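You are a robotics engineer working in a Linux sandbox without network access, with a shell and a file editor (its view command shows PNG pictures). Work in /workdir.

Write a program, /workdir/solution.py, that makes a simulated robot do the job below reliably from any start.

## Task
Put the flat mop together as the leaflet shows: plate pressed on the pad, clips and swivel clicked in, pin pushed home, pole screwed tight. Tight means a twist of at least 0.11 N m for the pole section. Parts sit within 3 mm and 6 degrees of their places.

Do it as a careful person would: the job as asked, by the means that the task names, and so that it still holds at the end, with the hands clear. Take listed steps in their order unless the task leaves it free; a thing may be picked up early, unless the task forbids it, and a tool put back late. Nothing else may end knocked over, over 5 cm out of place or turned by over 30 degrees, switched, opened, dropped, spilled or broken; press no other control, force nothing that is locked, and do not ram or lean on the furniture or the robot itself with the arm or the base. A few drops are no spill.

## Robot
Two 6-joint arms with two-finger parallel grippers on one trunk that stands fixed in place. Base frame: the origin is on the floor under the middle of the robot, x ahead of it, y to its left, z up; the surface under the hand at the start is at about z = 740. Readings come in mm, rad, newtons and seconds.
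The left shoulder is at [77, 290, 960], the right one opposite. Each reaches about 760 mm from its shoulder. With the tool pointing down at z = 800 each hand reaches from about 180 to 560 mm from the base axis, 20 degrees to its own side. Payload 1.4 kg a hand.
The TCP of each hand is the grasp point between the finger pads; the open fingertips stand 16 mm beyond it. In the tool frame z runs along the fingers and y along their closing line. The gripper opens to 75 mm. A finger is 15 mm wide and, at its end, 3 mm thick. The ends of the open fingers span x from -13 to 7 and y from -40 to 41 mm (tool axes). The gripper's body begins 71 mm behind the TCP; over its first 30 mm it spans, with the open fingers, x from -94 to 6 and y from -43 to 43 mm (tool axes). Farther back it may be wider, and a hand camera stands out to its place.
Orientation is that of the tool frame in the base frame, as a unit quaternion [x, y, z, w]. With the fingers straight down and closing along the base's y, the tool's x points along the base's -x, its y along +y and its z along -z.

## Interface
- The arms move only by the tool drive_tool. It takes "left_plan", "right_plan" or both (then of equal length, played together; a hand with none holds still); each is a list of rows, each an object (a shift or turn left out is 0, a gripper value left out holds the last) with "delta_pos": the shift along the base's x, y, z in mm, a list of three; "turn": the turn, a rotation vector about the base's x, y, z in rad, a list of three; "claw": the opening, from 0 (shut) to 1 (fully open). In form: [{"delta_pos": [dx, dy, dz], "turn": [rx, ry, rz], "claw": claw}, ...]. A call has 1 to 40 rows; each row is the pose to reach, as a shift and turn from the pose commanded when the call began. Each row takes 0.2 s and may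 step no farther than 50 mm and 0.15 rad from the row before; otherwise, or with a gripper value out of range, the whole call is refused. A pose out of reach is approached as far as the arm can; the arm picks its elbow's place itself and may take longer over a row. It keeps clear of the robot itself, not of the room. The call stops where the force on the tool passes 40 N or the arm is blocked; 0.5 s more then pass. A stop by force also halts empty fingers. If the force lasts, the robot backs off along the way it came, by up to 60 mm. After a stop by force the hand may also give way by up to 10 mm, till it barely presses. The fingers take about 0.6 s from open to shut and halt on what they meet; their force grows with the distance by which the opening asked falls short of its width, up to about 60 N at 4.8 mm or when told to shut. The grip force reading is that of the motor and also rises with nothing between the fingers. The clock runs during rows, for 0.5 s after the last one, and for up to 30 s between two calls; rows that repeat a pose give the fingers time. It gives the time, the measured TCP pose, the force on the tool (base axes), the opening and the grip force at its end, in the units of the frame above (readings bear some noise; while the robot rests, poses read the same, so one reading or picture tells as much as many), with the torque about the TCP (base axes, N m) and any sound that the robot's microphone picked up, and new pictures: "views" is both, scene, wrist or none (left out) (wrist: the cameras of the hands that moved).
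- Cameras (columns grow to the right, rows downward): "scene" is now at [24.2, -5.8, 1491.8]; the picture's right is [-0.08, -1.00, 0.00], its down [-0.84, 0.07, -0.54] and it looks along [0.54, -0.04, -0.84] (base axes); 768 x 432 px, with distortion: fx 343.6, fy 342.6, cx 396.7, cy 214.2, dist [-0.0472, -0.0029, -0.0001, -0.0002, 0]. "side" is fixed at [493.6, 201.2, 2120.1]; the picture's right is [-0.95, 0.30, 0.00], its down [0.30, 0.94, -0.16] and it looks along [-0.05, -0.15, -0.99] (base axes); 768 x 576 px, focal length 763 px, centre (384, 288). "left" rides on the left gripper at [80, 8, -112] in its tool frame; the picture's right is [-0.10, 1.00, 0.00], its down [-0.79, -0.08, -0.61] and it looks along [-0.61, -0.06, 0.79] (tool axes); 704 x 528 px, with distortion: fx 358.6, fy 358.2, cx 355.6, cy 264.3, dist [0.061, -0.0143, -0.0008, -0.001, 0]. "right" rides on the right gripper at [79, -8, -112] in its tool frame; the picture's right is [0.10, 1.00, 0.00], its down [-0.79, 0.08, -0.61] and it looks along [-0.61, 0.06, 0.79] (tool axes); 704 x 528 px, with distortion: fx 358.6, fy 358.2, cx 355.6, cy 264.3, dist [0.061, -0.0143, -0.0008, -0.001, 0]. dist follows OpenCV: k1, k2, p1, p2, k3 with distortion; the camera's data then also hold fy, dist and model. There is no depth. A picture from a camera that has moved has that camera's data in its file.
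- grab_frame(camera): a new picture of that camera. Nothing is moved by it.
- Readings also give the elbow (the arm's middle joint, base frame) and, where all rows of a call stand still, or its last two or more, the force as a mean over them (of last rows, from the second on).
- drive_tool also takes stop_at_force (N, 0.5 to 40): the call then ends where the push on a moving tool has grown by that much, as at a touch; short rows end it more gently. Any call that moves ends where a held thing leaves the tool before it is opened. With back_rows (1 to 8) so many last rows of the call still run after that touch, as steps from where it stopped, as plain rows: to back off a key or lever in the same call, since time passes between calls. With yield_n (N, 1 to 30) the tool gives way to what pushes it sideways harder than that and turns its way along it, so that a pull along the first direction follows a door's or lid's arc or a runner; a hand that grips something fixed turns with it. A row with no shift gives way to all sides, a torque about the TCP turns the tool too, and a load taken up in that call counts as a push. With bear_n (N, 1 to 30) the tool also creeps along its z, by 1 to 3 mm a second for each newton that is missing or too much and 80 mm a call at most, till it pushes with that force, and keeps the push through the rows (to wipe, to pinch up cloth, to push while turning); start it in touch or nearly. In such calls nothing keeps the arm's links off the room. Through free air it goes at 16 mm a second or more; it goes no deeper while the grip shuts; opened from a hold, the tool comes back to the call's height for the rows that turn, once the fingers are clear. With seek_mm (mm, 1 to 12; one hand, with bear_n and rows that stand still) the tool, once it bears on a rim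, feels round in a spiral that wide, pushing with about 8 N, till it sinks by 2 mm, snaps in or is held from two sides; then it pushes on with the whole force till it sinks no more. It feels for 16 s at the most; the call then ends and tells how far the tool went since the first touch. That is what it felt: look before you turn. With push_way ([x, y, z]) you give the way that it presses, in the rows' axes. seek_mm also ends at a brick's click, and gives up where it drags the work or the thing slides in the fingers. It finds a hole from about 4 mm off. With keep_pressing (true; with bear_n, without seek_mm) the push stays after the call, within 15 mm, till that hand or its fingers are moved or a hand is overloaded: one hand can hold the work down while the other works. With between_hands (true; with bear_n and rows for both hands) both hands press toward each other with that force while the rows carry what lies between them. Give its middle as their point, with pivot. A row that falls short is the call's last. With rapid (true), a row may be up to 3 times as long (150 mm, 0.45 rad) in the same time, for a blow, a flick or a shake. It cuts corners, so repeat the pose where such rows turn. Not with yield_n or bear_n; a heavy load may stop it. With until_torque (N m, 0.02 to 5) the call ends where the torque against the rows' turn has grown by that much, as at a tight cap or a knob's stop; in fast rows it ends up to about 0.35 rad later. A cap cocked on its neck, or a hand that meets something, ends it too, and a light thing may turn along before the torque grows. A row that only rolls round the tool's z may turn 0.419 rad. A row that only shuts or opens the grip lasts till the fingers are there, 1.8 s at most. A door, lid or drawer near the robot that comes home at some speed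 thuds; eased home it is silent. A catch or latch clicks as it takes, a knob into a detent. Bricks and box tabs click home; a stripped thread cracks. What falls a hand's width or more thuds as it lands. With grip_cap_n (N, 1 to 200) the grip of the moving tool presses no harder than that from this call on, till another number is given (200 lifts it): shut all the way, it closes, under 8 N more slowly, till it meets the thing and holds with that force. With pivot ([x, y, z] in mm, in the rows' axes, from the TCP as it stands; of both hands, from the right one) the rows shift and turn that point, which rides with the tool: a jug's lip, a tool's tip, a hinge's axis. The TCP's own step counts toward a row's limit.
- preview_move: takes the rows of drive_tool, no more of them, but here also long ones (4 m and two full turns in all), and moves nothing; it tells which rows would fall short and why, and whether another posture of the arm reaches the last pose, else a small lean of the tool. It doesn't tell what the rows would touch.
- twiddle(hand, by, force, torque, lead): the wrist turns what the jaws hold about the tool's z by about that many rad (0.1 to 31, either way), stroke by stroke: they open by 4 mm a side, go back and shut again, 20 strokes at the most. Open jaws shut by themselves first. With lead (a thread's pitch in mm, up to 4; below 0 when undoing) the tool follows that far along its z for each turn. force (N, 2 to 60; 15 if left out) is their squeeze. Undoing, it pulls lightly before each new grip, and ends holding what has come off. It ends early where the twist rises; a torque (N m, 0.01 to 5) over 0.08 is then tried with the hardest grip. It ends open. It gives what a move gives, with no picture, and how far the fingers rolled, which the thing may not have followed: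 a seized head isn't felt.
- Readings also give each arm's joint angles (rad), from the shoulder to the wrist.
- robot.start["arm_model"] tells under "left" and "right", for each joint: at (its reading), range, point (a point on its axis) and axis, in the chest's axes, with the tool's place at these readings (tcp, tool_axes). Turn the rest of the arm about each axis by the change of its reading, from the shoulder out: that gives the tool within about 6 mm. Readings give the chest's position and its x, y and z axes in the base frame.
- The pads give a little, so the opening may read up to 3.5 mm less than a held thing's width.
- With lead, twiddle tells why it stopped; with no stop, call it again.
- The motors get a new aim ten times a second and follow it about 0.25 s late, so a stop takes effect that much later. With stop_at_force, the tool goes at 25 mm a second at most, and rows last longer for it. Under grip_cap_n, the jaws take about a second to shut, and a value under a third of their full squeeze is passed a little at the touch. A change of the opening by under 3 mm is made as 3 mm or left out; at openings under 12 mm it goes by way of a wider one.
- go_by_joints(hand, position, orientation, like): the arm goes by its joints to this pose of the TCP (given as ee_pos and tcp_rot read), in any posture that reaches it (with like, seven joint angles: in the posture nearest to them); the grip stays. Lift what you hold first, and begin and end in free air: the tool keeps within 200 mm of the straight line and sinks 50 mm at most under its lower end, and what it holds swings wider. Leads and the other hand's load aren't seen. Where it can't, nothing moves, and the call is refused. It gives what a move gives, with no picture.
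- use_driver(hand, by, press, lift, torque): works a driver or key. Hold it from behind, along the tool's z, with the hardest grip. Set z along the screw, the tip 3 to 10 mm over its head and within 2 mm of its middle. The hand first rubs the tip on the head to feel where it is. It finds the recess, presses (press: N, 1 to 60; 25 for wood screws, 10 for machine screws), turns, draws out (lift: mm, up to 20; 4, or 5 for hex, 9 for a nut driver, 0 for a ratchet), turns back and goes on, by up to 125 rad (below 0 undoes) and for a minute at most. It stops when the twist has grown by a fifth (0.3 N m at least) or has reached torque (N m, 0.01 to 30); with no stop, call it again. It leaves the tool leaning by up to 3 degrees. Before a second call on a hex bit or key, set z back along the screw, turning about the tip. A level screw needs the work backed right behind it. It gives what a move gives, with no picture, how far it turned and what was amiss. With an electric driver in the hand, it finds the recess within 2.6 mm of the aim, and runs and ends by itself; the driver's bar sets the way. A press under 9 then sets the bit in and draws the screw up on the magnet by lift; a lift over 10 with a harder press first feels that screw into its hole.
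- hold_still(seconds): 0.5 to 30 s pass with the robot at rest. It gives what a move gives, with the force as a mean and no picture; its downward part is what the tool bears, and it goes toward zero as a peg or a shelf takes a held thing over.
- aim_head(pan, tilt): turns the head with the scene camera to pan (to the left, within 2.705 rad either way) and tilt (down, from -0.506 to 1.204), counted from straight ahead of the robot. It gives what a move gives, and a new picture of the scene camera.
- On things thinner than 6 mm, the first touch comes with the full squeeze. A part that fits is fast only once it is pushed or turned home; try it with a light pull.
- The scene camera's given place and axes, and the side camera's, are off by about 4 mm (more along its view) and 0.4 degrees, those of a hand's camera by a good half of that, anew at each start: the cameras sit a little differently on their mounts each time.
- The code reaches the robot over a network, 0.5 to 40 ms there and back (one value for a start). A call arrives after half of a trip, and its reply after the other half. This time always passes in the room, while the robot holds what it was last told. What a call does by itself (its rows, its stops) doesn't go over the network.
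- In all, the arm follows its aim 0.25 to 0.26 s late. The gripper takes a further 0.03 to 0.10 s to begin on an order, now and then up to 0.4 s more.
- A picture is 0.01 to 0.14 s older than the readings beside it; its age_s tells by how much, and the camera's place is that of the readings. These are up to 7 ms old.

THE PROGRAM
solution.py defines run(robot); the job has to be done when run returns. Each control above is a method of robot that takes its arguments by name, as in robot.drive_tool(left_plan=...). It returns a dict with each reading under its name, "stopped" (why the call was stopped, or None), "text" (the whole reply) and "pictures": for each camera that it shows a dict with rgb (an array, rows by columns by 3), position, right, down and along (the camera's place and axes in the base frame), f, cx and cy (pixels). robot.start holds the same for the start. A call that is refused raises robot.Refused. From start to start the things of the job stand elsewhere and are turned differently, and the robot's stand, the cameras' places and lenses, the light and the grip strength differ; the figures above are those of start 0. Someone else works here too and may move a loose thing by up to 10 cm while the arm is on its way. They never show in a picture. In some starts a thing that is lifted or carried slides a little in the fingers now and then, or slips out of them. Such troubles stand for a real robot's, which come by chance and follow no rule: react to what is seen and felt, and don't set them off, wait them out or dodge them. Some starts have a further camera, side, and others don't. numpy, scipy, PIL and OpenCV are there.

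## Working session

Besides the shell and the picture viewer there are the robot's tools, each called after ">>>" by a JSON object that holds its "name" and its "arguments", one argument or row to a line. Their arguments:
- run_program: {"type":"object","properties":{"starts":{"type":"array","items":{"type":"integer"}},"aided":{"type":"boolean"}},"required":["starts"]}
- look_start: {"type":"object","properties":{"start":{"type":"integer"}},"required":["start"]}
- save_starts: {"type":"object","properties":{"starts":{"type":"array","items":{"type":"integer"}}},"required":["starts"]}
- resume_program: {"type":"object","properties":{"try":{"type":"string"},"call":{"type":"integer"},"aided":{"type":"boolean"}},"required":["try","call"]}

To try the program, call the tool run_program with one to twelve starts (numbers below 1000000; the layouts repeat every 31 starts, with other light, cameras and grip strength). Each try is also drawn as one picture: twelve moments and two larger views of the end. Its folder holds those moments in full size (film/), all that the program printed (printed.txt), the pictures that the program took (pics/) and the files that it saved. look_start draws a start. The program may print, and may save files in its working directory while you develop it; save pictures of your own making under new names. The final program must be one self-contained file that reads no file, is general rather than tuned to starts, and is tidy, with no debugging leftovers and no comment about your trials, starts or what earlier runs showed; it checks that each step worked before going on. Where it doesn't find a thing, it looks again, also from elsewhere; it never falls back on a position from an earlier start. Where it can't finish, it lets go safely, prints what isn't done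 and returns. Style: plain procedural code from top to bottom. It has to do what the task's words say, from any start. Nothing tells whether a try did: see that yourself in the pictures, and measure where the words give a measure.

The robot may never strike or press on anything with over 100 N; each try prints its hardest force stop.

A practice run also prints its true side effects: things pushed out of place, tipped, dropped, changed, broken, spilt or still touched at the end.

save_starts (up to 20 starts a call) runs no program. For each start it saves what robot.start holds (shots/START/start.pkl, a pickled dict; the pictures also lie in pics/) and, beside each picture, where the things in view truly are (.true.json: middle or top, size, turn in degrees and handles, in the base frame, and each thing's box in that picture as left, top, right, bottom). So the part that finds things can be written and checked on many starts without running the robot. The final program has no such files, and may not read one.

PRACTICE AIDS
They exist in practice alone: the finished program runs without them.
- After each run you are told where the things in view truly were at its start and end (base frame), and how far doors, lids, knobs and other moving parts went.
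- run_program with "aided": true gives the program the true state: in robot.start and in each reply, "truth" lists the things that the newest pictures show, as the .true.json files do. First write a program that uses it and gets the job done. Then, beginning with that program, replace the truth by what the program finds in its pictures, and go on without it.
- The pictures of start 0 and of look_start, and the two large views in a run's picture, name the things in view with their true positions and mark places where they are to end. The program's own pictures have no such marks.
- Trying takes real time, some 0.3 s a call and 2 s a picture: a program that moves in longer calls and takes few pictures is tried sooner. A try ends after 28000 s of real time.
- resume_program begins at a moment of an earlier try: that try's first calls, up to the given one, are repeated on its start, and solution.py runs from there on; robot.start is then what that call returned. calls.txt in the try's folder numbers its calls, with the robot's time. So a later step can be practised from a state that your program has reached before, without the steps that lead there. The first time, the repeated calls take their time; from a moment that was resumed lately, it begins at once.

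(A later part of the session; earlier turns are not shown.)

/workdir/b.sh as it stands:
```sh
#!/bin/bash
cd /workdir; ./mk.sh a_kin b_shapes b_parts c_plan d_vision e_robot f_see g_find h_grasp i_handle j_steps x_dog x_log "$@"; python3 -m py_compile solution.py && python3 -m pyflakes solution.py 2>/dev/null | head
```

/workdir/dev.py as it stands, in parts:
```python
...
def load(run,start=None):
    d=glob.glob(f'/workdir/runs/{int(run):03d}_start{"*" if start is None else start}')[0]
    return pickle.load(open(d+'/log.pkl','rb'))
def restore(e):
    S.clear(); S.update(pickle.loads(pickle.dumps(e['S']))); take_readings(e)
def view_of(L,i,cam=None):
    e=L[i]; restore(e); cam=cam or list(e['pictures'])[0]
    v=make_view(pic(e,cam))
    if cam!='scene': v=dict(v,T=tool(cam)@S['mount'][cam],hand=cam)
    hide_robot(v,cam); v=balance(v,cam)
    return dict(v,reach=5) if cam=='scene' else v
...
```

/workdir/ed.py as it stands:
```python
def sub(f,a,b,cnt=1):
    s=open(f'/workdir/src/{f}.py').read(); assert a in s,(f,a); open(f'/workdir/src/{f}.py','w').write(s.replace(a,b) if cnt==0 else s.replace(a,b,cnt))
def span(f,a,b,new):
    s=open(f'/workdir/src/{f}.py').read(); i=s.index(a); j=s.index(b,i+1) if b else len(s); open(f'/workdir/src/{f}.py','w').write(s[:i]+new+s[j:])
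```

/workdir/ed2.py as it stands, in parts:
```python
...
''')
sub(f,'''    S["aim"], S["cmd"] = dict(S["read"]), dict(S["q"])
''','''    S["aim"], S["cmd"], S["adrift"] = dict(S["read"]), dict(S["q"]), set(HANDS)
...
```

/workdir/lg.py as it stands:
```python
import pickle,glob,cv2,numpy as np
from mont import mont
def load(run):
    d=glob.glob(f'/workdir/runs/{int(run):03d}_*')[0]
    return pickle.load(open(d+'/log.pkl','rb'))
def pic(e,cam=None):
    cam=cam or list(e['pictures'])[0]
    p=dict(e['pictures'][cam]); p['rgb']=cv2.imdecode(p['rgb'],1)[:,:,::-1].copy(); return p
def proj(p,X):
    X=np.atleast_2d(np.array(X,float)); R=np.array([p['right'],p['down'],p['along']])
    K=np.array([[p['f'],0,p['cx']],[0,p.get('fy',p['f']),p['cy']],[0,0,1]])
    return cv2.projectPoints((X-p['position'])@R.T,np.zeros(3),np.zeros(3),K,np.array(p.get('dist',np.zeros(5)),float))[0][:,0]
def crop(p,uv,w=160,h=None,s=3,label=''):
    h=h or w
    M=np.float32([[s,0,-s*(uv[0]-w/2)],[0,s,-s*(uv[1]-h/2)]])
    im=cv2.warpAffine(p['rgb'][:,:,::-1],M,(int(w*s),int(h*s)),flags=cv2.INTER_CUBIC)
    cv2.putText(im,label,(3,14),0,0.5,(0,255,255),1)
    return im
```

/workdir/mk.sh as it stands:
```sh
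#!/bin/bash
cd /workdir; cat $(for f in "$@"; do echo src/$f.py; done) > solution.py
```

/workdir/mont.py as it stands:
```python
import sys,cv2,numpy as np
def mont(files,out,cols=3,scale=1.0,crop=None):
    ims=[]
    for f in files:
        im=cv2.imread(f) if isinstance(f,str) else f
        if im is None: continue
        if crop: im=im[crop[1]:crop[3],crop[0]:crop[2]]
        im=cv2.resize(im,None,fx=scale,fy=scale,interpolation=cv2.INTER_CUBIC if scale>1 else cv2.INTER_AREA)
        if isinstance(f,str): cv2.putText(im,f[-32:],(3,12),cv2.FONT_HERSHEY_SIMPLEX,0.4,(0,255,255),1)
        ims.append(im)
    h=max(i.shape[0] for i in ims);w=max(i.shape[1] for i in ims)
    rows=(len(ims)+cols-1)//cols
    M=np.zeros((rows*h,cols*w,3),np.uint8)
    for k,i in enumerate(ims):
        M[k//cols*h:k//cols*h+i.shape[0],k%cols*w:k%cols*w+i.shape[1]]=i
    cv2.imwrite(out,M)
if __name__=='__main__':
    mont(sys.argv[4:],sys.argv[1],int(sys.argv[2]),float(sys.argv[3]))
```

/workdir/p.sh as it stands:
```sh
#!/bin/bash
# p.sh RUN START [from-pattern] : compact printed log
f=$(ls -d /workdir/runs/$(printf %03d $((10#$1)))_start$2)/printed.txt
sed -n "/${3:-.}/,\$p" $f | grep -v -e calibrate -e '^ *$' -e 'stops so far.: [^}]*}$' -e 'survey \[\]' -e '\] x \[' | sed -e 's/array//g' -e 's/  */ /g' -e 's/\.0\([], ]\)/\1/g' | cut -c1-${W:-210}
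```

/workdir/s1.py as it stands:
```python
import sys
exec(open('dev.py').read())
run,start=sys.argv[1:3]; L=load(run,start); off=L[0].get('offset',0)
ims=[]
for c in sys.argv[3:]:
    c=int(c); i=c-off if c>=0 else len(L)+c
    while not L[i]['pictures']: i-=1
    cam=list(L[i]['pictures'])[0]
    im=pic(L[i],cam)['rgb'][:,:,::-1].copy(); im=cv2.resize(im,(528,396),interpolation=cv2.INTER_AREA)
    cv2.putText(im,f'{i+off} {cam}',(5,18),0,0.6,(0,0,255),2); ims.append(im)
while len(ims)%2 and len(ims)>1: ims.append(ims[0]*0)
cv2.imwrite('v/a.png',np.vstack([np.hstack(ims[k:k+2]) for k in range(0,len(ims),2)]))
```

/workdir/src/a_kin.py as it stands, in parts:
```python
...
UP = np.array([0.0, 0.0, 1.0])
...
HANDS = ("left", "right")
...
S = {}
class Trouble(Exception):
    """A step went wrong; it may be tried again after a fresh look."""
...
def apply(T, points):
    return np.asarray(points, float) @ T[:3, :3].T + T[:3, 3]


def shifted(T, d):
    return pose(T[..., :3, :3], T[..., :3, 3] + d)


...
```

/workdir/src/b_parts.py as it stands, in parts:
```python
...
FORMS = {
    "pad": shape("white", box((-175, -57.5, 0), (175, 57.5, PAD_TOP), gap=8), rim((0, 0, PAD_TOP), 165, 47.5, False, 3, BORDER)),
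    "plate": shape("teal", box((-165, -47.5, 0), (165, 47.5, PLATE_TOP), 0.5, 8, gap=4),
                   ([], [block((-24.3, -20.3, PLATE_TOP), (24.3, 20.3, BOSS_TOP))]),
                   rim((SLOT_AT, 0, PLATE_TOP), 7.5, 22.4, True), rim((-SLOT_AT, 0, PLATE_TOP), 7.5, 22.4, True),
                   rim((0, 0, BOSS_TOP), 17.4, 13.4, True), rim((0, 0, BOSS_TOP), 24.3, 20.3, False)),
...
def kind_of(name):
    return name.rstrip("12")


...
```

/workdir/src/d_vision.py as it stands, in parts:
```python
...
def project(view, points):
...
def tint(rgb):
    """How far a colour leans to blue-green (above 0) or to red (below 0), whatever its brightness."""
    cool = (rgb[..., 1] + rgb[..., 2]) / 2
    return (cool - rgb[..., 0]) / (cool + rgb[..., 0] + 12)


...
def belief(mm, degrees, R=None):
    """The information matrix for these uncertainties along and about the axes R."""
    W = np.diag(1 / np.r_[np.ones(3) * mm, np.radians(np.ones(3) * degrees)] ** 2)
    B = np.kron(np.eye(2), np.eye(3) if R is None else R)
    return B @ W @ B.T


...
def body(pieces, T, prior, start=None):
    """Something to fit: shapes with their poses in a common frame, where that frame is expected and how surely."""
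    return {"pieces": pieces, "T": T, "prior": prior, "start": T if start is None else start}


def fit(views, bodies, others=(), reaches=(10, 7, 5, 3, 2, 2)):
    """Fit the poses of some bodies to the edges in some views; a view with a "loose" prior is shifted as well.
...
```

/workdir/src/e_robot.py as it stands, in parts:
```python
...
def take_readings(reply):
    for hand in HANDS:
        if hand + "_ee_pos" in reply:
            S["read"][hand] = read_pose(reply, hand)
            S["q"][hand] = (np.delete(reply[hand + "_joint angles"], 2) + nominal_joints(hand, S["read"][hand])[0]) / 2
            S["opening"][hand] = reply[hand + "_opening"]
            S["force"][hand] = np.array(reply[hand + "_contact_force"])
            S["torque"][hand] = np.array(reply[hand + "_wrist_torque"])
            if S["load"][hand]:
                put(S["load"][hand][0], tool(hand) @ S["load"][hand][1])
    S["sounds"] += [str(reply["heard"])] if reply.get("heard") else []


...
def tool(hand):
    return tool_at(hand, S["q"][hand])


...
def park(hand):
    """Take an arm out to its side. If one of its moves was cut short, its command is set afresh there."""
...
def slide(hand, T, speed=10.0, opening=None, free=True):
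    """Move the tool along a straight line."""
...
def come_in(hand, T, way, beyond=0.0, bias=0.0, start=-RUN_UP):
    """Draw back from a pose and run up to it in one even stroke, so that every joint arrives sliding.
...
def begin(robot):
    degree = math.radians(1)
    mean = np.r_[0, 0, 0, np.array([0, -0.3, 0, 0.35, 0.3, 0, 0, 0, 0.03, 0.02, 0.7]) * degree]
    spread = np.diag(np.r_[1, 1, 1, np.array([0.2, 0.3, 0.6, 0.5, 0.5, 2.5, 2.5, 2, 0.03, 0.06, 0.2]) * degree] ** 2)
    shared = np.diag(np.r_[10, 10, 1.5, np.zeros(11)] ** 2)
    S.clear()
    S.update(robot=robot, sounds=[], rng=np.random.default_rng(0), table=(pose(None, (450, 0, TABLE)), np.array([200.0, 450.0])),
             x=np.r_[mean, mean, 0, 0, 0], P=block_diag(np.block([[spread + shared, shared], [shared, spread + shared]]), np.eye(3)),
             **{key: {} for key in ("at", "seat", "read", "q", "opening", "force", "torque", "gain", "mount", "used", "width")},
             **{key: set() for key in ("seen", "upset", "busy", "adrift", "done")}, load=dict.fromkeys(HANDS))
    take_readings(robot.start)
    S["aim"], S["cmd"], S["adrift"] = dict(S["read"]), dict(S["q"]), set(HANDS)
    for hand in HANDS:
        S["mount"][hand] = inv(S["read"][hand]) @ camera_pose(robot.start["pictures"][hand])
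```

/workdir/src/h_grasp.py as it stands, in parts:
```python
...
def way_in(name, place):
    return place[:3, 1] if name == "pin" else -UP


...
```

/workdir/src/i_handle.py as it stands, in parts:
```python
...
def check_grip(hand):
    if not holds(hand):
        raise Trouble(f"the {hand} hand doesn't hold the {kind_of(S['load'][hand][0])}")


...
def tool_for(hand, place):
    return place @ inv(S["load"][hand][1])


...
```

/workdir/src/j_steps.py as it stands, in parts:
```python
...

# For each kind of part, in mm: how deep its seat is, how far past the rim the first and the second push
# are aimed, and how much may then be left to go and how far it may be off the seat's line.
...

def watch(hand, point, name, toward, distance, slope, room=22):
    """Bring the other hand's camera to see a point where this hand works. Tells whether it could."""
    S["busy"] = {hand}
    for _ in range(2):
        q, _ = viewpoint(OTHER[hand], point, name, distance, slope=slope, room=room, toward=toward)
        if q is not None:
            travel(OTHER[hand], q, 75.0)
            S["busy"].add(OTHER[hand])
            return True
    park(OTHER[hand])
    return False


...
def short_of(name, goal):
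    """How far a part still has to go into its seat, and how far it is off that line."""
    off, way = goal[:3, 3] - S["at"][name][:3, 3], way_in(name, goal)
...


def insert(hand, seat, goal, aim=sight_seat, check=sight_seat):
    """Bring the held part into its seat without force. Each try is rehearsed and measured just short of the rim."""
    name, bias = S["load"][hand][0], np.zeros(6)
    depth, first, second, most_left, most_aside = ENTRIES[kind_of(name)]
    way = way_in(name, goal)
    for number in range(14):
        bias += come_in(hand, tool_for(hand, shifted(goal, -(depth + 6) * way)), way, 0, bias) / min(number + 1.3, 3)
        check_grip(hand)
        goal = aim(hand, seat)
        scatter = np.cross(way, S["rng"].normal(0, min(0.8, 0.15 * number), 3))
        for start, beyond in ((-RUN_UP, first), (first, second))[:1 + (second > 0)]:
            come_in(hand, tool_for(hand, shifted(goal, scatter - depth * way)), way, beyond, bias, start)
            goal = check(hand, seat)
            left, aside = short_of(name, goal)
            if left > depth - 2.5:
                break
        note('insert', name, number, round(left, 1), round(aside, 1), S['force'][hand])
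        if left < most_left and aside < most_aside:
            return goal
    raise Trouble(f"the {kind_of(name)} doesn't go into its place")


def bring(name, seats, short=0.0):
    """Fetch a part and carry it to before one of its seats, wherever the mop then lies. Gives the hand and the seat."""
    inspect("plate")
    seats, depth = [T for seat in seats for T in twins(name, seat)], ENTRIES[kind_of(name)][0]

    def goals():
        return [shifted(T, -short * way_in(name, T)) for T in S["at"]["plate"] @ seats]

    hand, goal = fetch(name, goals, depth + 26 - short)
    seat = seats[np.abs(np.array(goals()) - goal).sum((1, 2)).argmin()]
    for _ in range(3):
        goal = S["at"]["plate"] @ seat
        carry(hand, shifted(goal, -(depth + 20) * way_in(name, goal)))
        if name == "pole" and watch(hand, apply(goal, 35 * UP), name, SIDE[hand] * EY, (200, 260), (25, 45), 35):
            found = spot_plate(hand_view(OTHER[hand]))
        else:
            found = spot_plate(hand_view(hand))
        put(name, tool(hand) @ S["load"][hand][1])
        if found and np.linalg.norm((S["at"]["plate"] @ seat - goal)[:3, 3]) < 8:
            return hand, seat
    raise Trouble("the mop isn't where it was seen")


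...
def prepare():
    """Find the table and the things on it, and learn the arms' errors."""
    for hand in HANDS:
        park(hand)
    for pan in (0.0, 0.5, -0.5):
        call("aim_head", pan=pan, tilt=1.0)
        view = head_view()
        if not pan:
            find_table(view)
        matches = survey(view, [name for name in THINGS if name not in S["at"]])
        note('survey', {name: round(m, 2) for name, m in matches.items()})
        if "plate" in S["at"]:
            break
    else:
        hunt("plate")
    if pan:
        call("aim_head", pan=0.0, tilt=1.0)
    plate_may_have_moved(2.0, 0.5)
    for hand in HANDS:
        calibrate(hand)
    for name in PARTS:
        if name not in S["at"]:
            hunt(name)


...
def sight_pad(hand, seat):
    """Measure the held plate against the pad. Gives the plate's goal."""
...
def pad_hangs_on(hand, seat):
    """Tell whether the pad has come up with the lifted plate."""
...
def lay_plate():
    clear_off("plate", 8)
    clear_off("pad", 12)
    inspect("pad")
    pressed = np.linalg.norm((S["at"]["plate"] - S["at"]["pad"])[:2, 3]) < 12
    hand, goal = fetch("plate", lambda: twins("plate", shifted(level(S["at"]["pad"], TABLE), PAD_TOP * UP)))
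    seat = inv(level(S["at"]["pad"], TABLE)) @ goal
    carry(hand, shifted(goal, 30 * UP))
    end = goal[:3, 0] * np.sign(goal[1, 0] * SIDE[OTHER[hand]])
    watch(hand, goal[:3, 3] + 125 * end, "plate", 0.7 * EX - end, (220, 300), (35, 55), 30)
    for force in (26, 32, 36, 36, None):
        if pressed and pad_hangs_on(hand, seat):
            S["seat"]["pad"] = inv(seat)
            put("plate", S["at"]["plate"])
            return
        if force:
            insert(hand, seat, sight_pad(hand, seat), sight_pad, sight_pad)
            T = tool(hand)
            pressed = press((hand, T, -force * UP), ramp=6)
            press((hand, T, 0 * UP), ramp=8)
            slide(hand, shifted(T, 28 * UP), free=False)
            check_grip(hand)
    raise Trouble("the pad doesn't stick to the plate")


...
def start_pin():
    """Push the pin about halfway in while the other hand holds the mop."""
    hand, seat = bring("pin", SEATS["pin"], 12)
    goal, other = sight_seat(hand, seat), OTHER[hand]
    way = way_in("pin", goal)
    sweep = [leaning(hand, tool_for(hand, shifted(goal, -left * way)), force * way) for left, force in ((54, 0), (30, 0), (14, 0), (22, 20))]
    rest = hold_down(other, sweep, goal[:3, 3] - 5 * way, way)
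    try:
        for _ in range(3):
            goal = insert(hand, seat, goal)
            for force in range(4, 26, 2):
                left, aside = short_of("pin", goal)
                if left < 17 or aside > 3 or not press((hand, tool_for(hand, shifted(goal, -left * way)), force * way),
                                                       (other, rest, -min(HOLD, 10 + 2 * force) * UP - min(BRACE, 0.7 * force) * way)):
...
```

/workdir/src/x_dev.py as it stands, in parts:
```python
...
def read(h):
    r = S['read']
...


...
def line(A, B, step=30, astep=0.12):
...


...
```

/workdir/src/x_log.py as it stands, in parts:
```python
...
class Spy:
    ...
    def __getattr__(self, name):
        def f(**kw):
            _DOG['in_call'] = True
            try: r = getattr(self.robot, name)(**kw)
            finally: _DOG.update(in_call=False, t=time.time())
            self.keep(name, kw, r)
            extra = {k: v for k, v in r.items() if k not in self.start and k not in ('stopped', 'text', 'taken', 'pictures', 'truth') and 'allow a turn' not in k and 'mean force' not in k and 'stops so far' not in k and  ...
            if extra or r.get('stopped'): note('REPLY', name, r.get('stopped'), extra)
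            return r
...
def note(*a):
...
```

View /workdir/v/a.png

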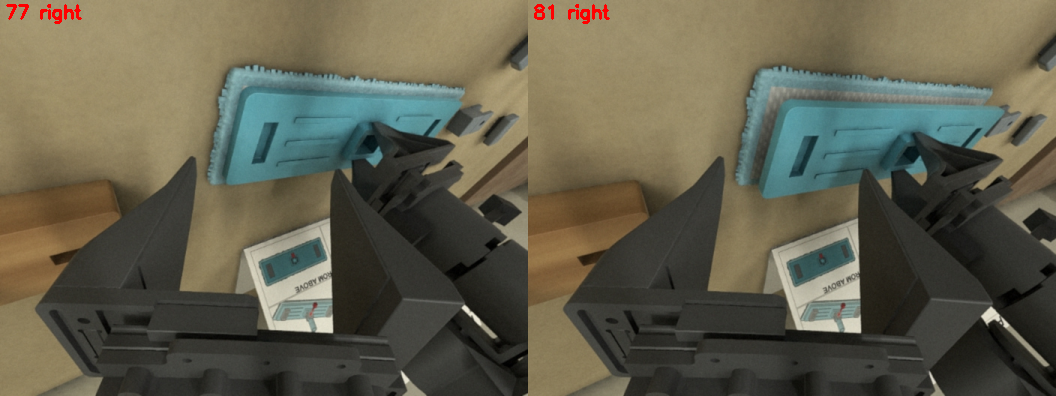

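```bash
cd /workdir; cat > ed3.py <<'E'
from ed import *
f='e_robot'
sub(f,'''S["aim"], S["cmd"], S["adrift"] = dict(S["read"]), dict(S["q"]), set(HANDS)''','''S["aim"], S["cmd"] = dict(S["read"]), dict(S["q"])''')
f='j_steps'
sub(f,'''    for hand in HANDS:
        park(hand)
    for pan in''','''    for pan in''')
span(f,'# For each kind of part, in mm','def watch','''# For each kind of part, in mm: how deep its seat is, how well it has to be lined up, how far past the rim the first
# and the second push are aimed, and how much may then be left to go and how far it may be off the seat's line.
ENTRIES = {"plate": (0, 0.55, 5, 0, 5.0, 9.0), "clip": (8, 0.6, 9, 0, 5.5, 2.2), "fork": (20.5, 0.6, 9, 22, 16.0, 2.2),
           "socket": (26, 0.6, 9, 29, 2.0, 1.6), "pin": (32, 0.8, 6, 0, 32.8, 1.4), "pole": (26, 1.2, 10, 20, 17.0, 4.5)}
GAP = 4.5


''')
span(f,'def insert(','def bring','''def insert(hand, seat, goal, aim=sight_seat, check=sight_seat):
    """Bring the held part into its seat without force: measure, run up to the rim till it arrives in line, then go on."""
    name, bias, strokes = S["load"][hand][0], np.zeros(6), 0
    depth, tolerance, first, second, most_left, most_aside = ENTRIES[kind_of(name)]
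    way = way_in(name, goal)
    for number in range(12):
        come_in(hand, tool_for(hand, shifted(goal, -(depth + 10) * way)), way, 0, bias)
        check_grip(hand)
        goal = aim(hand, seat)
        target = shifted(goal, np.cross(way, S["rng"].normal(0, min(0.9, 0.25 * number), 3)))
        T = tool_for(hand, shifted(target, -(depth + GAP) * way))
        for k in range(10):
            lack = come_in(hand, T, way, 0, bias)
            note('stroke', k, (S['at'][name] - target)[:3, 3])
            if short_of(name, target)[1] < tolerance + 0.08 * k:
                break
            strokes += 1
            bias = bias + lack / min(strokes + 0.5, 3)
        for start, beyond in ((0, GAP + first), (GAP + first, GAP + second))[:1 + (second > 0)]:
            come_in(hand, T, way, beyond, bias, start)
            note('went on', (S['at'][name] - target)[:3, 3])
            goal = check(hand, seat) if check else goal
            left, aside = short_of(name, goal)
            if left > depth - 2.5:
                break
        note('insert', name, number, round(left, 1), round(aside, 1), S['force'][hand])
        if left < most_left and aside < most_aside:
            return goal
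    raise Trouble(f"the {kind_of(name)} doesn't go into its place")


''')
sub(f,'depth + 26 - short)','depth + 30 - short)')
sub(f,'''            insert(hand, seat, sight_pad(hand, seat), sight_pad, sight_pad)
            T = tool(hand)
''','''            insert(hand, seat, sight_pad(hand, seat), sight_pad, None)
            T = tool(hand)
            slide(hand, shifted(T, 28 * UP), free=False); pad_hangs_on(hand, seat); come_in(hand, T, -UP, 4) #DEV
''')
sub(f,'''((54, 0), (30, 0)''','''((60, 0), (30, 0)''')
E
python3 ed3.py; sed -i "s/and 'stopped in' not in k}/and 'stopped in' not in k and 'is in reach' not in k}/" src/x_log.py; ./b.sh m1
```

```text
(no output)
```

>>> {"name": "run_program", "arguments": {
  "starts": [12,7,13,1],
  "aided": true
}}

```text
start 12: the program ran to its end; ended at 1055 s after 583 calls; force stops 0; side effects: none; picture: runs/035_start12/film.png
truly, at the start (base frame, mm): mop pad middle [452.0, 75.0, 744.0], turned -95.0 degrees; mop plate middle [289.0, -3.0, 752.0], turned -87.0 degrees; pole socket middle [346.0, -9.0, 763.0], turned -97.0 degrees; hinge pin middle [327.0, -307.0, 748.0], turned -143.0 degrees; end clip middle [348.0, 321.0, 751.0], turned 69.0 degrees; end clip middle [497.0, 478.0, 751.0], turned 103.0 degrees; swivel fork middle [459.0, 321.0, 753.0], turned -173.0 degrees; pole section middle [510.0, -300.0, 885.0], turned -89.0 degrees; mop parts holder middle [510.0, -260.0, 758.0], turned -89.0 degrees; mop leaflet middle [733.0, 176.0, 873.0], turned -86.0 degrees
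truly, at the end (base frame, mm): mop pad middle [383.0, 20.0, 744.0], turned -107.0 degrees; mop plate middle [383.0, 19.0, 761.0], turned -108.0 degrees; pole socket middle [383.0, 19.0, 819.0], turned 70.0 degrees; hinge pin middle [374.0, 22.0, 791.0], turned -109.0 degrees; end clip middle [342.0, -110.0, 764.0], turned 72.0 degrees; end clip middle [424.0, 147.0, 764.0], turned 73.0 degrees; swivel fork middle [383.0, 19.0, 778.0], turned 73.0 degrees; pole section middle [383.0, 19.0, 968.0], turned 14.0 degrees
                                                                                                                                                                                                                                                                                                                                                                                                                                                                                                                                                                                                                                                                                                                                                                                                                                                                                                                                                                                                                                                                                                                                                                                                                                                                                                                                                                                                                                                                                                                                                                                                                                                                                                                                                                                                                                                                                                                                                 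                                                                                                                                                                                                                                                                                                                                                                                                                                                                                                                                                                                                     
real time 1035 cpu 51 calls 584 pictures 163

start 7: the program ran to its end; ended at 1719 s after 817 calls; force stops 0; side effects: fm pole on the floor; picture: runs/035_start7/film.png
truly, at the start (base frame, mm): mop pad middle [523.0, 58.0, 744.0], turned -83.0 degrees; mop plate middle [334.0, 76.0, 752.0], turned -90.0 degrees; pole socket middle [617.0, -258.0, 782.0], turned 143.0 degrees; hinge pin middle [350.0, -240.0, 748.0], turned 124.0 degrees; end clip middle [348.0, 302.0, 751.0], turned -155.0 degrees; end clip middle [484.0, 413.0, 751.0], turned 116.0 degrees; swivel fork middle [462.0, 308.0, 753.0], turned -179.0 degrees; pole section middle [499.0, -265.0, 885.0], turned -68.0 degrees; mop parts holder middle [484.0, -228.0, 758.0], turned -68.0 degrees
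truly, at the end (base frame, mm): mop pad middle [405.0, 51.0, 744.0], turned -107.0 degrees; mop plate middle [403.0, 53.0, 761.0], turned -107.0 degrees; pole socket middle [404.0, 53.0, 819.0], turned 73.0 degrees; hinge pin middle [395.0, 56.0, 791.0], turned -108.0 degrees; end clip middle [442.0, 182.0, 764.0], turned -107.0 degrees; end clip middle [364.0, -76.0, 764.0], turned 73.0 degrees; swivel fork middle [403.0, 53.0, 778.0], turned 73.0 degrees; pole section middle [600.0, -736.0, 14.0], turned -93.0 degrees
                                                                                                                                                                                                                                                                                                                                                                                                                                                                                                                                                                                                                                                                                                                                                                                                                                                                                                                                                                                                                                                                                                                                                                                                                                                                                                                                                                                                                                                                                                                                                                                                                                                                                                                                                                                                                                                                                                                                              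                                                                                                                                                                                                                                                                                                                                                                                                                                                                                                                                                                                                        
real time 1172 cpu 57 calls 818 pictures 320

start 13: the program ran to its end; ended at 1129 s after 622 calls; force stops 0; side effects: none; picture: runs/035_start13/film.png
truly, at the start (base frame, mm): mop pad middle [401.0, -52.0, 744.0], turned -90.0 degrees; mop plate middle [245.0, -15.0, 752.0], turned 78.0 degrees; pole socket middle [337.0, -328.0, 782.0], turned 21.0 degrees; hinge pin middle [314.0, -385.0, 748.0], turned 109.0 degrees; end clip middle [257.0, 278.0, 751.0], turned 169.0 degrees; end clip middle [443.0, 195.0, 751.0], turned -16.0 degrees; swivel fork middle [401.0, 316.0, 753.0], turned -98.0 degrees; pole section middle [442.0, -468.0, 885.0], turned -94.0 degrees; mop parts holder middle [444.0, -428.0, 758.0], turned -94.0 degrees
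truly, at the end (base frame, mm): mop pad middle [380.0, -35.0, 744.0], turned -109.0 degrees; mop plate middle [381.0, -35.0, 761.0], turned 72.0 degrees; pole socket middle [381.0, -35.0, 819.0], turned 69.0 degrees; hinge pin middle [373.0, -32.0, 791.0], turned -110.0 degrees; end clip middle [338.0, -163.0, 764.0], turned 72.0 degrees; end clip middle [424.0, 93.0, 764.0], turned -108.0 degrees; swivel fork middle [381.0, -35.0, 778.0], turned -109.0 degrees; pole section middle [381.0, -35.0, 968.0], turned 13.0 degrees
                                                                                                                                                                                                                                                                                                                                                                                                                                                                                                                                                                                                                                                                                                                                                                                                                                                                                                                                                                                                                                                                                                                                                                                                                                                                                                                                                                                                                                                                                                                                                                                                                                                                                                                                                                                                                                                                                                                                          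                                                                                                                                                                                                                                                                                                                                                                                                                                                                                                                                                                                                            
real time 1030 cpu 47 calls 623 pictures 169

start 1: the program ran to its end; ended at 1278 s after 565 calls; force stops 0; side effects: none; picture: runs/035_start1/film.png
truly, at the start (base frame, mm): mop pad middle [452.0, -125.0, 744.0], turned -95.0 degrees; mop plate middle [252.0, -83.0, 752.0], turned -85.0 degrees; pole socket middle [311.0, -317.0, 782.0], turned 49.0 degrees; hinge pin middle [233.0, -350.0, 748.0], turned -29.0 degrees; end clip middle [269.0, 143.0, 751.0], turned 91.0 degrees; end clip middle [501.0, 179.0, 751.0], turned -94.0 degrees; swivel fork middle [353.0, 156.0, 753.0], turned -121.0 degrees; pole section middle [325.0, -470.0, 885.0], turned -87.0 degrees; mop parts holder middle [323.0, -430.0, 758.0], turned -87.0 degrees; mop leaflet middle [674.0, -219.0, 873.0], turned -87.0 degrees
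truly, at the end (base frame, mm): mop pad middle [305.0, -88.0, 744.0], turned -95.0 degrees; mop plate middle [305.0, -89.0, 761.0], turned -96.0 degrees; pole socket middle [311.0, -317.0, 782.0], turned 49.0 degrees; hinge pin middle [233.0, -350.0, 748.0], turned -29.0 degrees; end clip middle [269.0, 143.0, 751.0], turned 91.0 degrees; end clip middle [501.0, 179.0, 751.0], turned -94.0 degrees; swivel fork middle [353.0, 156.0, 753.0], turned -121.0 degrees; pole section middle [325.0, -470.0, 885.0], turned -87.0 degrees
                                                                                                                                                                                                                                                                                                                                                                                                                                                                                                                                                                                                                                                                                                                                                                                                                                                                                                                                                                                                                                                                                                                                                                                                                                                                                                                                                                                                                                                                                                                                                                                                                                                                                                                                                                                                                                                                                                                                        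                                                                                                                                                                                                                                                                                                                                                                                                                                                                                                                                                                                                               
real time 754 cpu 40 calls 566 pictures 226
```

```bash
cd /workdir; for s in 12 7 13 1; do echo == $s; W=150 ./p.sh 35 $s | grep -e '\] pad ' -e 'insert plate' -e lifted | head -5;  W=110 ./p.sh 35 $s | grep -e TROUBLE -e 'press failed' -e 'Not done' | head -5; W=100 ./p.sh 35 $s | grep 'insert [cfsp][loi][^a]' | awk '{printf "%s:%s(%s,%s) ", $4,$5,$6,$7}'; echo; done
```

```text
== 12
[65 t=148] pad 0.88 0.85 133 [ 0.57 -0.86 31.13 -0.06 -0.42 -0.05] <pad [452, 75, 744] -95 0> <plate [451, 73, 794] -95 0>
[69 t=151] pad 0.86 0.92 134 [ 0.75 1.52 12.68 -0.19 -0.25 0.08] <pad [452, 75, 744] -95 0> <plate [451, 76, 775] -95 0>
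[81 t=173] insert plate 0 -1.4 1.1 [-0.3 0.7 1.4]
[84 t=174] lifted 0.88 133 0 0 <pad [452, 75, 744] -95 0> <plate [451, 74, 786] -95 0>
[93 t=184] lifted 0 0 0 0 <pad [450, 76, 767] -95 1> <plate [450, 75, 783] -95 1>
[314 t=549] TROUBLE the mop isn't where it was seen
[328 t=581] TROUBLE the mop isn't where it was seen
clip1:0(1.9,0.5) clip2:0(1.7,0.8) fork:0(0.9,0.7) socket:0(-1.9,1.2) pin:0(29.6,0) pole:0(9.9,4.7) pole:1(10.5,2.8) 
== 7
[36 t=82] pad 0.91 0.98 143 [-1.62 -2.11 31.12 0.06 -0.52 -0.24] <pad [523, 58, 744] -83 0> <plate [521, 55, 792] -84 0>
[40 t=86] pad 0.9 0.98 140 [ 1.56 0.87 12.71 -0.11 -0.25 0.18] <pad [523, 58, 744] -83 0> <plate [525, 58, 774] -83 1>
[46 t=96] insert plate 0 0.2 1 [-2.1 0.8 2.5]
[49 t=97] lifted 0 0 0.01 2 <pad [521, 59, 764] -83 2> <plate [519, 59, 781] -83 2>
[58 t=108] lifted 0 0 0.01 2 <pad [521, 59, 764] -83 1> <plate [519, 60, 780] -83 1>
[294 t=514] TROUBLE the pin isn't home
[332 t=596] TROUBLE out of the right arm's reach
[405 t=768] TROUBLE the pole can't be found
[473 t=928] TROUBLE the pole can't be found
[541 t=1079] TROUBLE the pole can't be found
clip1:0(1.9,0.5) clip2:0(1.5,0.2) fork:0(0,1.1) socket:0(-3.9,1.5) pin:0(30,0.4) 
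== 13
[34 t=69] pad 0.85 0.63 96 [ 0.38 -4.42 28.55 0.44 -0.61 0.15] <pad [401, -52, 744] -90 0> <plate [400, -54, 792] 90 0>
[38 t=73] pad 0.86 0.29 42 [ 0.27 -1.12 11.7 0.18 0.06 -0.24] <pad [401, -52, 744] -90 0> <plate [400, -51, 775] 90 0>
[69 t=127] pad 0.78 0.33 49 [-1.78 -5.1 27.35 0.2 -0.15 0.21] <pad [401, -52, 744] -90 0> <plate [399, -56, 790] 90 0>
[119 t=213] pad 0.8 0.99 48 [ 1.47 2.39 30.6 0.46 -0.43 0.15] <pad [401, -52, 744] -90 0> <plate [403, -49, 792] 90 0>
[123 t=216] pad 0.79 0.98 37 [ 0.81 -0.96 11.69 0.16 0.34 -0.15] <pad [401, -52, 744] -90 0> <plate [403, -53, 773] 90 0>
[38 t=73] TROUBLE the pad isn't where it was seen
[69 t=127] TROUBLE the pad isn't where it was seen
[96 t=176] TROUBLE stopped in row 5 (right hand): the held thing left the tool; the commanded pose is now the 
[377 t=674] TROUBLE the mop isn't where it was seen
clip1:0(1.8,0.3) clip2:0(1.9,0.6) fork:0(-0.1,0.6) socket:0(-0.5,0.4) pin:0(29.4,0.6) pole:0(12.7,1.7) 
== 1
[34 t=70] pad 0.82 0.86 128 [-1.06 -0.58 28.4 0.28 -0.78 0.14] <pad [452, -125, 744] -95 0> <plate [451, -125, 789] -95 0>
[38 t=74] pad 0.83 0.89 128 [ 0.39 -0.7 12.35 -0.06 0.17 -0.15] <pad [452, -125, 744] -95 0> <plate [452, -126, 773] -95 1>
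[44 t=84] insert plate 0 0.5 2.3 [ 0. -0.6 2.8]
[47 t=85] lifted 0.83 122 0 0 <pad [452, -125, 744] -95 0> <plate [453, -125, 786] -95 1>
[56 t=95] lifted 0.86 128 0 0 <pad [452, -125, 744] -95 0> <plate [453, -125, 785] -95 1>
[70 t=109] TROUBLE the pad isn't where it was seen
[149 t=304] TROUBLE the pad can't be found
[217 t=462] TROUBLE the pad can't be found
[286 t=630] TROUBLE the pad can't be found
[356 t=786] TROUBLE the pad can't be found
```

```bash
cd /workdir; for s in 12 13; do W=200 ./p.sh 35 $s | grep -e '\] turn ' | awk '{if($4!=l){printf "\n%s:", $4; l=$4}; printf " %s", $6}'; echo; W=230 ./p.sh 35 $s | grep -e 'in seat' -e 'cap 42' -e '\] stroke [0-9]* .*section' | tail -3; done; W=200 ./p.sh 35 7 'STEP pole stood' | grep -v -e hunt -e '\] stroke [0-9] \[[^<]*$' | head -14
```

```text
 0.01 0.03 0.04 0.04 0.04 0.03 0.04 0.05 0.03 0.04 0.04 0.02
1: 0.06 0.03 0.04 0.02 0.05 0.06 0.04 0.04 0.08 0.03 0.04 0.03
2: 0.06 0.02 0.03 0.06 0.04 0.06 0.03 0.02 0.01 0.04 0.05 0.01
3: 0.02 0.02 0.04 0.05 0.03 0.04 0.03 0.02 0.07 0.03 0.03 0.02
4: 0.08 0.02 0 0.03 0.01 0.06 -0.01 0.02 0.06 0.07 0.08 0.05
5: 0.05 0.02 0.04 0.04 0.04 0.02 0.04 0.03 0.02 0.01 0.03 0.07
6: 0.04 0.07 0.05 0.01 0.04 0.02 0.06 0.04 0.02 0.03 0.06 0.03
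7: 0.08 0.03 0.01 0.08 0.05 0.06 0.04 0.04 0.04 0.02 0.02 0.05
8: 0.04 0.03 0.04 0.05 0.01 0.04 0.04 0.04 0.09 0.15 0.22
[556 t=994] stroke 7 [-0.12 0.31 0. -0. 0. 0.03] <plate [383, 19, 761] -107 0> <socket [383, 19, 819] 71 0> <section [383, 19, 969] 123 0>
[573 t=1026] stroke 8 [-0.15 0.08 0. -0. 0. -0.17] <plate [383, 19, 761] -108 0> <socket [383, 19, 819] 70 0> <section [383, 19, 968] 14 0>
[579 t=1047] in seat pole 2 0.89 67 [-0.14 -0.04 -1.36 0.05 0.07 0.01] <plate [383, 19, 761] -108 0> <section [383, 19, 968] 14 0>
 0.04 0.03 0.04 0.05 0.06 0 0.04 0.08 0.07 0.04 0.04 -0.02
1: 0.06 0 0.06 0.04 0.03 0.02 0.05 0.05 0.07 0.03 0.07 0.05
2: 0.04 0.04 0.03 0.06 0.05 0.04 0.08 0.06 0.05 0.05 0.03 0.08
3: 0.04 0.01 0.14 0.04 0.04 0.04 0.08 0.04 0.05 0.06 -0.02 0.04
4: 0.04 0.05 0.05 0.05 0.1 0.01 0.05 0.06 0.04 0.06 0.04 0.03
5: 0.01 0.03 0.06 0.07 0.04 0.04 0.08 0.03 0.04 0.04 0.06 0.06
6: 0.01 0.06 0.03 0.09 0.03 0.02 0.04 0.03 0 0.05 0.04 0.03
7: 0.04 0.06 0.03 0.05 0.01 0.02 0.02 0.04 0.03 0.02 0.06 0.08
8: -0.01 0.05 0.04 0 0.08 0.04 0.09 0.02 0.07 0.07 0.03 0.02
9: 0.12 0.2 0.3
[604 t=1086] stroke 8 [ 0.06 -0.06 0. 0. -0. 0.04] <plate [381, -35, 761] 72 0> <socket [381, -35, 819] 70 0> <section [381, -35, 968] 41 0>
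[613 t=1104] stroke 9 [ 0.19 0.01 -0. 0. 0. -0.05] <plate [381, -35, 761] 72 0> <socket [381, -35, 819] 69 0> <section [381, -35, 968] 13 0>
[618 t=1118] in seat pole 2 0.95 42 [ 0.16 0.12 -0.11 0.24 -0.23 -0.04] <plate [381, -35, 761] 72 0> <section [381, -35, 968] 13 0>
[318 t=567] STEP pole stood in the socket
[323 t=578] spot pole (0.95, 92, 9, ([ 2.79, -4.08, 2.15, -0.53, -0.3 , -0.1 ]))
[323 t=578] plan pole right final 28 tilts [60.4 60. ] [404.57 59.44 835.5 ]
[325 t=582] spot pole (0.87, 49, 9, ([-1.99, 0.96, -2.55, 0.12, -0.29, 0.08]))
[327 t=585] spot pole (0.61, 35, 9, ([ 0.99, -1.41, -1.81, -0.02, 0.1 , -0.07]))
[329 t=592] at grasp [ 1.14 -0.86 1.03 -0.05 0.07 -0.08]
[332 t=596] load pole 0.47 15 [-27.12 6.54 59.53 -1.25 -16.78 1.1 ]
[332 t=596] TROUBLE out of the right arm's reach
[337 t=605] REPLY drive_tool None {'heard': 'thud'}
[338 t=607] REPLY drive_tool None {'heard': 'thud'}
[341 t=612] look round {'leaflet': 0.93, 'holder': 0.75, 'pole': 0} {'pole'}
[341 t=612] STEP pole stood in the socket
[350 t=638] examine pole 3 None <socket [404, 53, 819] 73 0> <section [600, -736, 14] -93 90>
[352 t=646] look round {'leaflet': 0.92, 'holder': 0.75, 'pole': 0} {'pole'}
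```

```bash
cd /workdir; cat > t31.py <<'E'
exec(open('dev.py').read())
for run,st,a,b in ((35,1,42,71),(35,12,78,94)):
    L=load(run,st); print(run,st)
    for i in range(a,b):
        e=L[i]
        if e['call']=='drive_tool':
            h='left' if 'left_plan' in e['kw'] else 'right'
            t={x['name']:x for x in e['truth']}
            print('  ',i,len(e['kw'][h+'_plan']),e[h+'_ee_pos'],e[h+'_contact_force'][2],[(t[n]['centre'],t[n]['tilt']) for n in ('mop pad','mop plate') if n in t])
E
python3 t31.py | sed 's/\.0\b//g'; python3 s1.py 35 13 37 38 68 69
```

```text
35 1
   42 16 [451, -123.7, 785.3] -1.1 [([452, -125, 744], 0), ([452, -125, 765], 1)]
   44 9 [452.7, -122.4, 781.3] 2.8 [([452, -125, 744], 0), ([454, -124, 761], 0)]
   46 4 [452.4, -123.2, 807.3] -2.5 [([452, -125, 744], 0), ([453, -125, 786], 1)]
   49 16 [453.5, -122.7, 781.6] 1.1 [([452, -125, 744], 0), ([455, -124, 761], 0)]
   51 9 [450.2, -121.9, 776.5] 23.6 [([452, -125, 744], 0), ([455, -124, 761], 0)]
   53 8 [453.3, -122.8, 781.6] -1.7 [([452, -125, 744], 0), ([454, -124, 761], 0)]
   55 4 [452.4, -123.3, 806.4] -2.7 [([452, -125, 744], 0), ([453, -125, 785], 1)]
   60 14 [451.4, -124.3, 793.4] -0.8 [([452, -125, 744], 0), ([452, -126, 773], 1)]
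   64 16 [451.3, -123.4, 788.3] -2.2 [([452, -125, 744], 0), ([452, -125, 761], 0)]
   66 9 [451.2, -123.3, 787] 4.7 [([452, -125, 744], 0), ([452, -125, 761], 0)]
   68 18 [449.8, -123.8, 791.7] -1.7 [([450, -125, 748], 0), ([451, -125, 765], 0)]
35 12
   79 16 [451.2, 70, 782.9] -1.5 [([452, 75, 744], 0), ([450, 74, 766], 0)]
   81 9 [452, 69.5, 777.5] 1.4 [([452, 75, 744], 0), ([452, 74, 761], 0)]
   83 4 [451.6, 70, 803.3] -2 [([452, 75, 744], 0), ([451, 74, 786], 0)]
   86 16 [452.1, 69.8, 777.5] 0.4 [([452, 75, 745], 0), ([452, 74, 761], 0)]
   88 10 [449.3, 70.3, 772.2] 24.3 [([452, 75, 744], 0), ([452, 74, 761], 0)]
   90 9 [452.3, 69.7, 777.9] -1.4 [([452, 75, 744], 0), ([452, 74, 761], 0)]
   92 4 [451.5, 70.8, 800.9] -3.2 [([450, 76, 767], 1), ([450, 75, 783], 1)]
```

View /workdir/v/a.png

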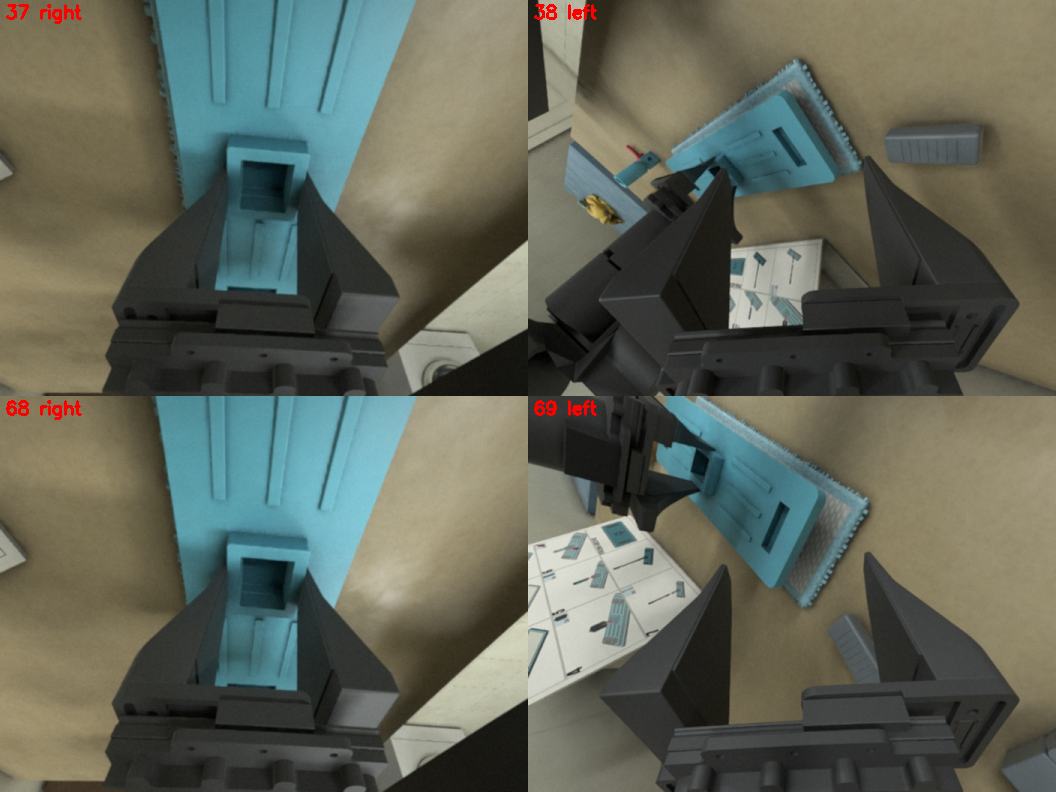

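```bash
cd /workdir; for s in 12 7 13; do W=100 ./p.sh 35 $s | grep -e '\] stroke [0-9] \[[^<]*$' -e 'went on' -e '\] insert' | sed -e 's/^[^]]*] //' -e 's/[][]//g' | awk '/^stroke/{printf "%.1f ", sqrt($3*$3+$4*$4); x=$3;y=$4; z=$5} /^went/{printf "=>d%.1f(z%.0f) ", sqrt(($3-x)^2+($4-y)^2), z-$5; x=$3;y=$4;z=$5} /^insert/{print $2}' | grep -v pin | tr '\n' '|'; echo; done; sed -n 89,135p src/d_vision.py
```

```text
1.7 0.8 1.1 1.1 0.6 =>d1.5(z5) plate|1.5 0.2 =>d0.5(z11) clip1|1.5 0.7 0.7 =>d0.6(z11) clip2|0.6 =>d0.9(z13) =>d0.3(z12) fork|2.8 1.3 0.7 =>d1.0(z13) =>d1.1(z18) socket|1.2 =>d1.4(z14) =>d5.1(z4) pole|2.4 0.7 =>d1.2(z16) =>d1.9(z2) pole|
0.6 0.4 =>d0.7(z7) plate|0.6 =>d0.9(z10) clip1|0.7 1.6 0.4 =>d0.5(z10) clip2|1.7 0.8 0.5 =>d0.8(z13) =>d0.7(z12) fork|1.2 0.7 1.0 0.9 0.5 =>d0.5(z13) =>d0.8(z18) socket|
1.8 1.5 0.5 =>d1.8(z5) plate|3.3 0.3 =>d0.6(z11) clip1|1.3 0.8 1.3 0.8 =>d1.4(z11) clip2|3.8 2.2 0.7 =>d1.5(z12) =>d0.4(z13) fork|2.1 0.5 =>d0.6(z13) =>d0.6(z19) socket|1.2 =>d0.8(z14) =>d2.4(z3) pole|
def tint(rgb):
    """How far a colour leans to blue-green (above 0) or to red (below 0), whatever its brightness."""
    cool = (rgb[..., 1] + rgb[..., 2]) / 2
    return (cool - rgb[..., 0]) / (cool + rgb[..., 0] + 12)


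TINTS = {"teal": (0.13, 1.0), "grey": (-0.01, 0.13), "red": (-1.0, -0.28), "white": (-0.02, 0.2), "wood": (-0.35, -0.14),
         "paper": (-0.05, 0.06), "dark": (-0.1, 0.15)}


def find_edges(view, colour, uv, normal, kind, reach):
    """For each sample the offset of the best edge along its normal (px), and that edge's quality (0 to 1)."""
    s = np.arange(-reach - 3.0, reach + 3.01, 0.5)
    along = normal[:, ::-1] * (1, -1)
    grid = (uv[:, None] + normal[:, None] * s[None, :, None]).astype(np.float32)
    profile = sum(cv2.remap(view["rgb"], grid + (k * along[:, None]).astype(np.float32), None, cv2.INTER_LINEAR,
                            borderMode=cv2.BORDER_REPLICATE) for k in (-1.5, -0.5, 0.5, 1.5)) / 4
    n = len(s)
    inside, outside = profile[:, 1:n - 9], profile[:, 9:n - 1]
    step = profile[:, 3:n - 7] - profile[:, 7:n - 3]
    light = (inside.mean(2) + outside.mean(2)) / 2 + 15
    low, high = TINTS[colour]
    own = tint(inside)
    belongs = np.exp(-(np.maximum(0, np.maximum(low - own, own - high)) / 0.05) ** 2)
    change = own - tint(outside)
    if colour == "teal":
        change = np.maximum(change, 0)
    elif (kind == BORDER).any():
        change, belongs = np.minimum(change, 0), np.exp(-(np.maximum(0, np.maximum(-0.03 - own, own - 0.07)) / 0.04) ** 2)
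    hue_step = ((step[..., 1] + step[..., 2]) / 2 - step[..., 0]) / light * np.sign(change)
    outline = np.maximum(hue_step, 0) * np.clip(np.abs(change) / 0.08, 0, 1)
    if colour == "grey":
        shaded = (inside.mean(2) < 70) & (own > -0.07) & (own < 0.2)
        backdrop = (outside.mean(2) > 160) | (tint(outside) < -0.04) | (tint(outside) > 0.17) | (tint(outside) < 0.02) & (outside.mean(2) > 100)
        outline += 0.2 * np.maximum(-step.mean(2) / light, 0) * (shaded & backdrop)
        belongs = np.maximum(belongs, shaded)
    belongs = belongs * cv2.remap(view["free"], grid[:, 5:n - 5].copy(), None, cv2.INTER_NEAREST)
    response = np.where((kind == RIM)[:, None], np.maximum(step.mean(2) / light * (-1 if colour == "dark" else 1), 0), outline)
    mid = response[:, 1:-1]
    peak = (mid >= response[:, :-2]) & (mid > response[:, 2:])
    at = s[6:n - 6]
    strength = mid * belongs[:, 1:-1] * peak
    best = (np.sqrt(strength) * np.exp(-0.7 * (at / reach) ** 2)).argmax(1)
    rows = np.arange(len(uv))
    a, b, c = (response[rows, best + k] for k in range(3))
    offset = at[best] + 0.25 * np.clip((a - c) / np.minimum(a - 2 * b + c, -1e-6), -1, 1)
    return offset, np.clip((strength[rows, best] - 0.035) / 0.07, 0, 1)
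```

```bash
cd /workdir; cat dev.py | sed -n 10,40p | cut -c1-160; cat > t32.py <<'E'
exec(open('dev.py').read())
L=load(35,13)
for i in (34,38,69):
    restore(L[i+1]); v=view_of(L,i)
    r=fit([dict(v,loose=belief(4,0.6))],[body([(FORMS['pad'],np.eye(4))],S['at']['pad'],belief(0.1,0.01)),body([(FORMS['plate'],np.eye(4))],S['at']['plate'],belief(3,1))],[],(16,12,9,7,5,3,2,2))
    print(i,r[0]['score'],r[1]['score'],S['gain'])
    for name,p in (('field',(150,40,9)),('field2',(-150,40,9)),('f3',(155,0,9)),('f4',(-155,0,9)),('border',(170,0,9)),('b2',(-170,0,9))):
        u=project(v,apply(S['at']['pad'],np.array([p],float)))[0].round().astype(int)
        if 3<u[0]<700 and 3<u[1]<524:
            c=v['rgb'][u[1]-2:u[1]+3,u[0]-2:u[0]+3].mean((0,1)); print('   ',name,c.round(),round(float(tint(c)),3),end='')
    print()
E
python3 t32.py
```

```text
def restore(e):
    S.clear(); S.update(pickle.loads(pickle.dumps(e['S']))); take_readings(e)
def view_of(L,i,cam=None):
    e=L[i]; restore(e); cam=cam or list(e['pictures'])[0]
    v=make_view(pic(e,cam))
    if cam!='scene': v=dict(v,T=tool(cam)@S['mount'][cam],hand=cam)
    hide_robot(v,cam); v=balance(v,cam)
    return dict(v,reach=5) if cam=='scene' else v
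def note(*a): print(*a)
def rectify(v,T,z,x0,x1,y0,y1,s=4,grid=10):
    xs,ys=np.meshgrid(np.arange(x0,x1,1/s),np.arange(y1,y0,-1/s))
    uv=project(v,apply(T,np.column_stack([xs.ravel(),ys.ravel(),np.full(xs.size,z)]))).reshape(*xs.shape,2).astype(np.float32)
    im=np.clip(cv2.remap(v['rgb'],uv,None,cv2.INTER_CUBIC)[:,:,::-1]*1.2,0,255).astype(np.uint8).copy()
    for x in np.arange(math.ceil(x0/grid)*grid,x1,grid):
        for y in np.arange(math.ceil(y0/grid)*grid,y1,grid): cv2.circle(im,(round((x-x0)*s),round((y1-y)*s)),1,(0,0,255),-1)
    return im
def show(L,i,names,s=2,size=(230,200),label=None,after=True):
    v=view_of(L,i); at=L[i+1]['S']['at'] if after and i+1<len(L) else S['at']
    c=project(v,apply(at[names[0]],middle_of(names[0]))[None])[0]
    c=np.clip(c,np.array(size)/2,np.array(v['free'].shape[::-1])-np.array(size)/2)
    return draw(v,[(form_of(n),at[n]) for n in names],s,c,size,label or str(i))
34 0.5949759651930228 0.9058313988685038 {'scene': array([1.02, 1.05, 1.09]), 'left': array([1.03, 1.04, 1.07]), 'right': array([1.17, 1.19, 1.28])}
    field [147. 154. 152.] 0.021    field2 [109. 182. 204.] 0.267    f3 [80. 83. 81.] 0.014    f4 [27. 46. 52.] 0.246    border [ 92. 109. 112.] 0.085    b2 [23. 37. 39.] 0.2
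38 0.2735643217902485 0.914232575568461 {'scene': array([1.02, 1.05, 1.09]), 'left': array([1.13, 1.15, 1.18]), 'right': array([1.12, 1.15, 1.24])}
    field [ 63. 109. 118.] 0.265    field2 [105. 176. 195.] 0.265    f3 [52. 78. 82.] 0.192    f4 [28. 40. 42.] 0.162    border [ 77. 101. 108.] 0.145    b2 [31. 44. 46.] 0.158
69 0.32056104505098826 0.8338840206407327 {'scene': array([1.01, 1.05, 1.08]), 'left': array([0.99, 1.  , 1.04]), 'right': array([1.05, 1.07, 1.14])}
    field [111. 118. 117.] 0.026    field2 [102. 171. 194.] 0.274    f3 [57. 60. 59.] 0.017    f4 [23. 34. 37.] 0.179    border [ 80. 106. 114.] 0.146    b2 [24. 34. 37.] 0.169
```

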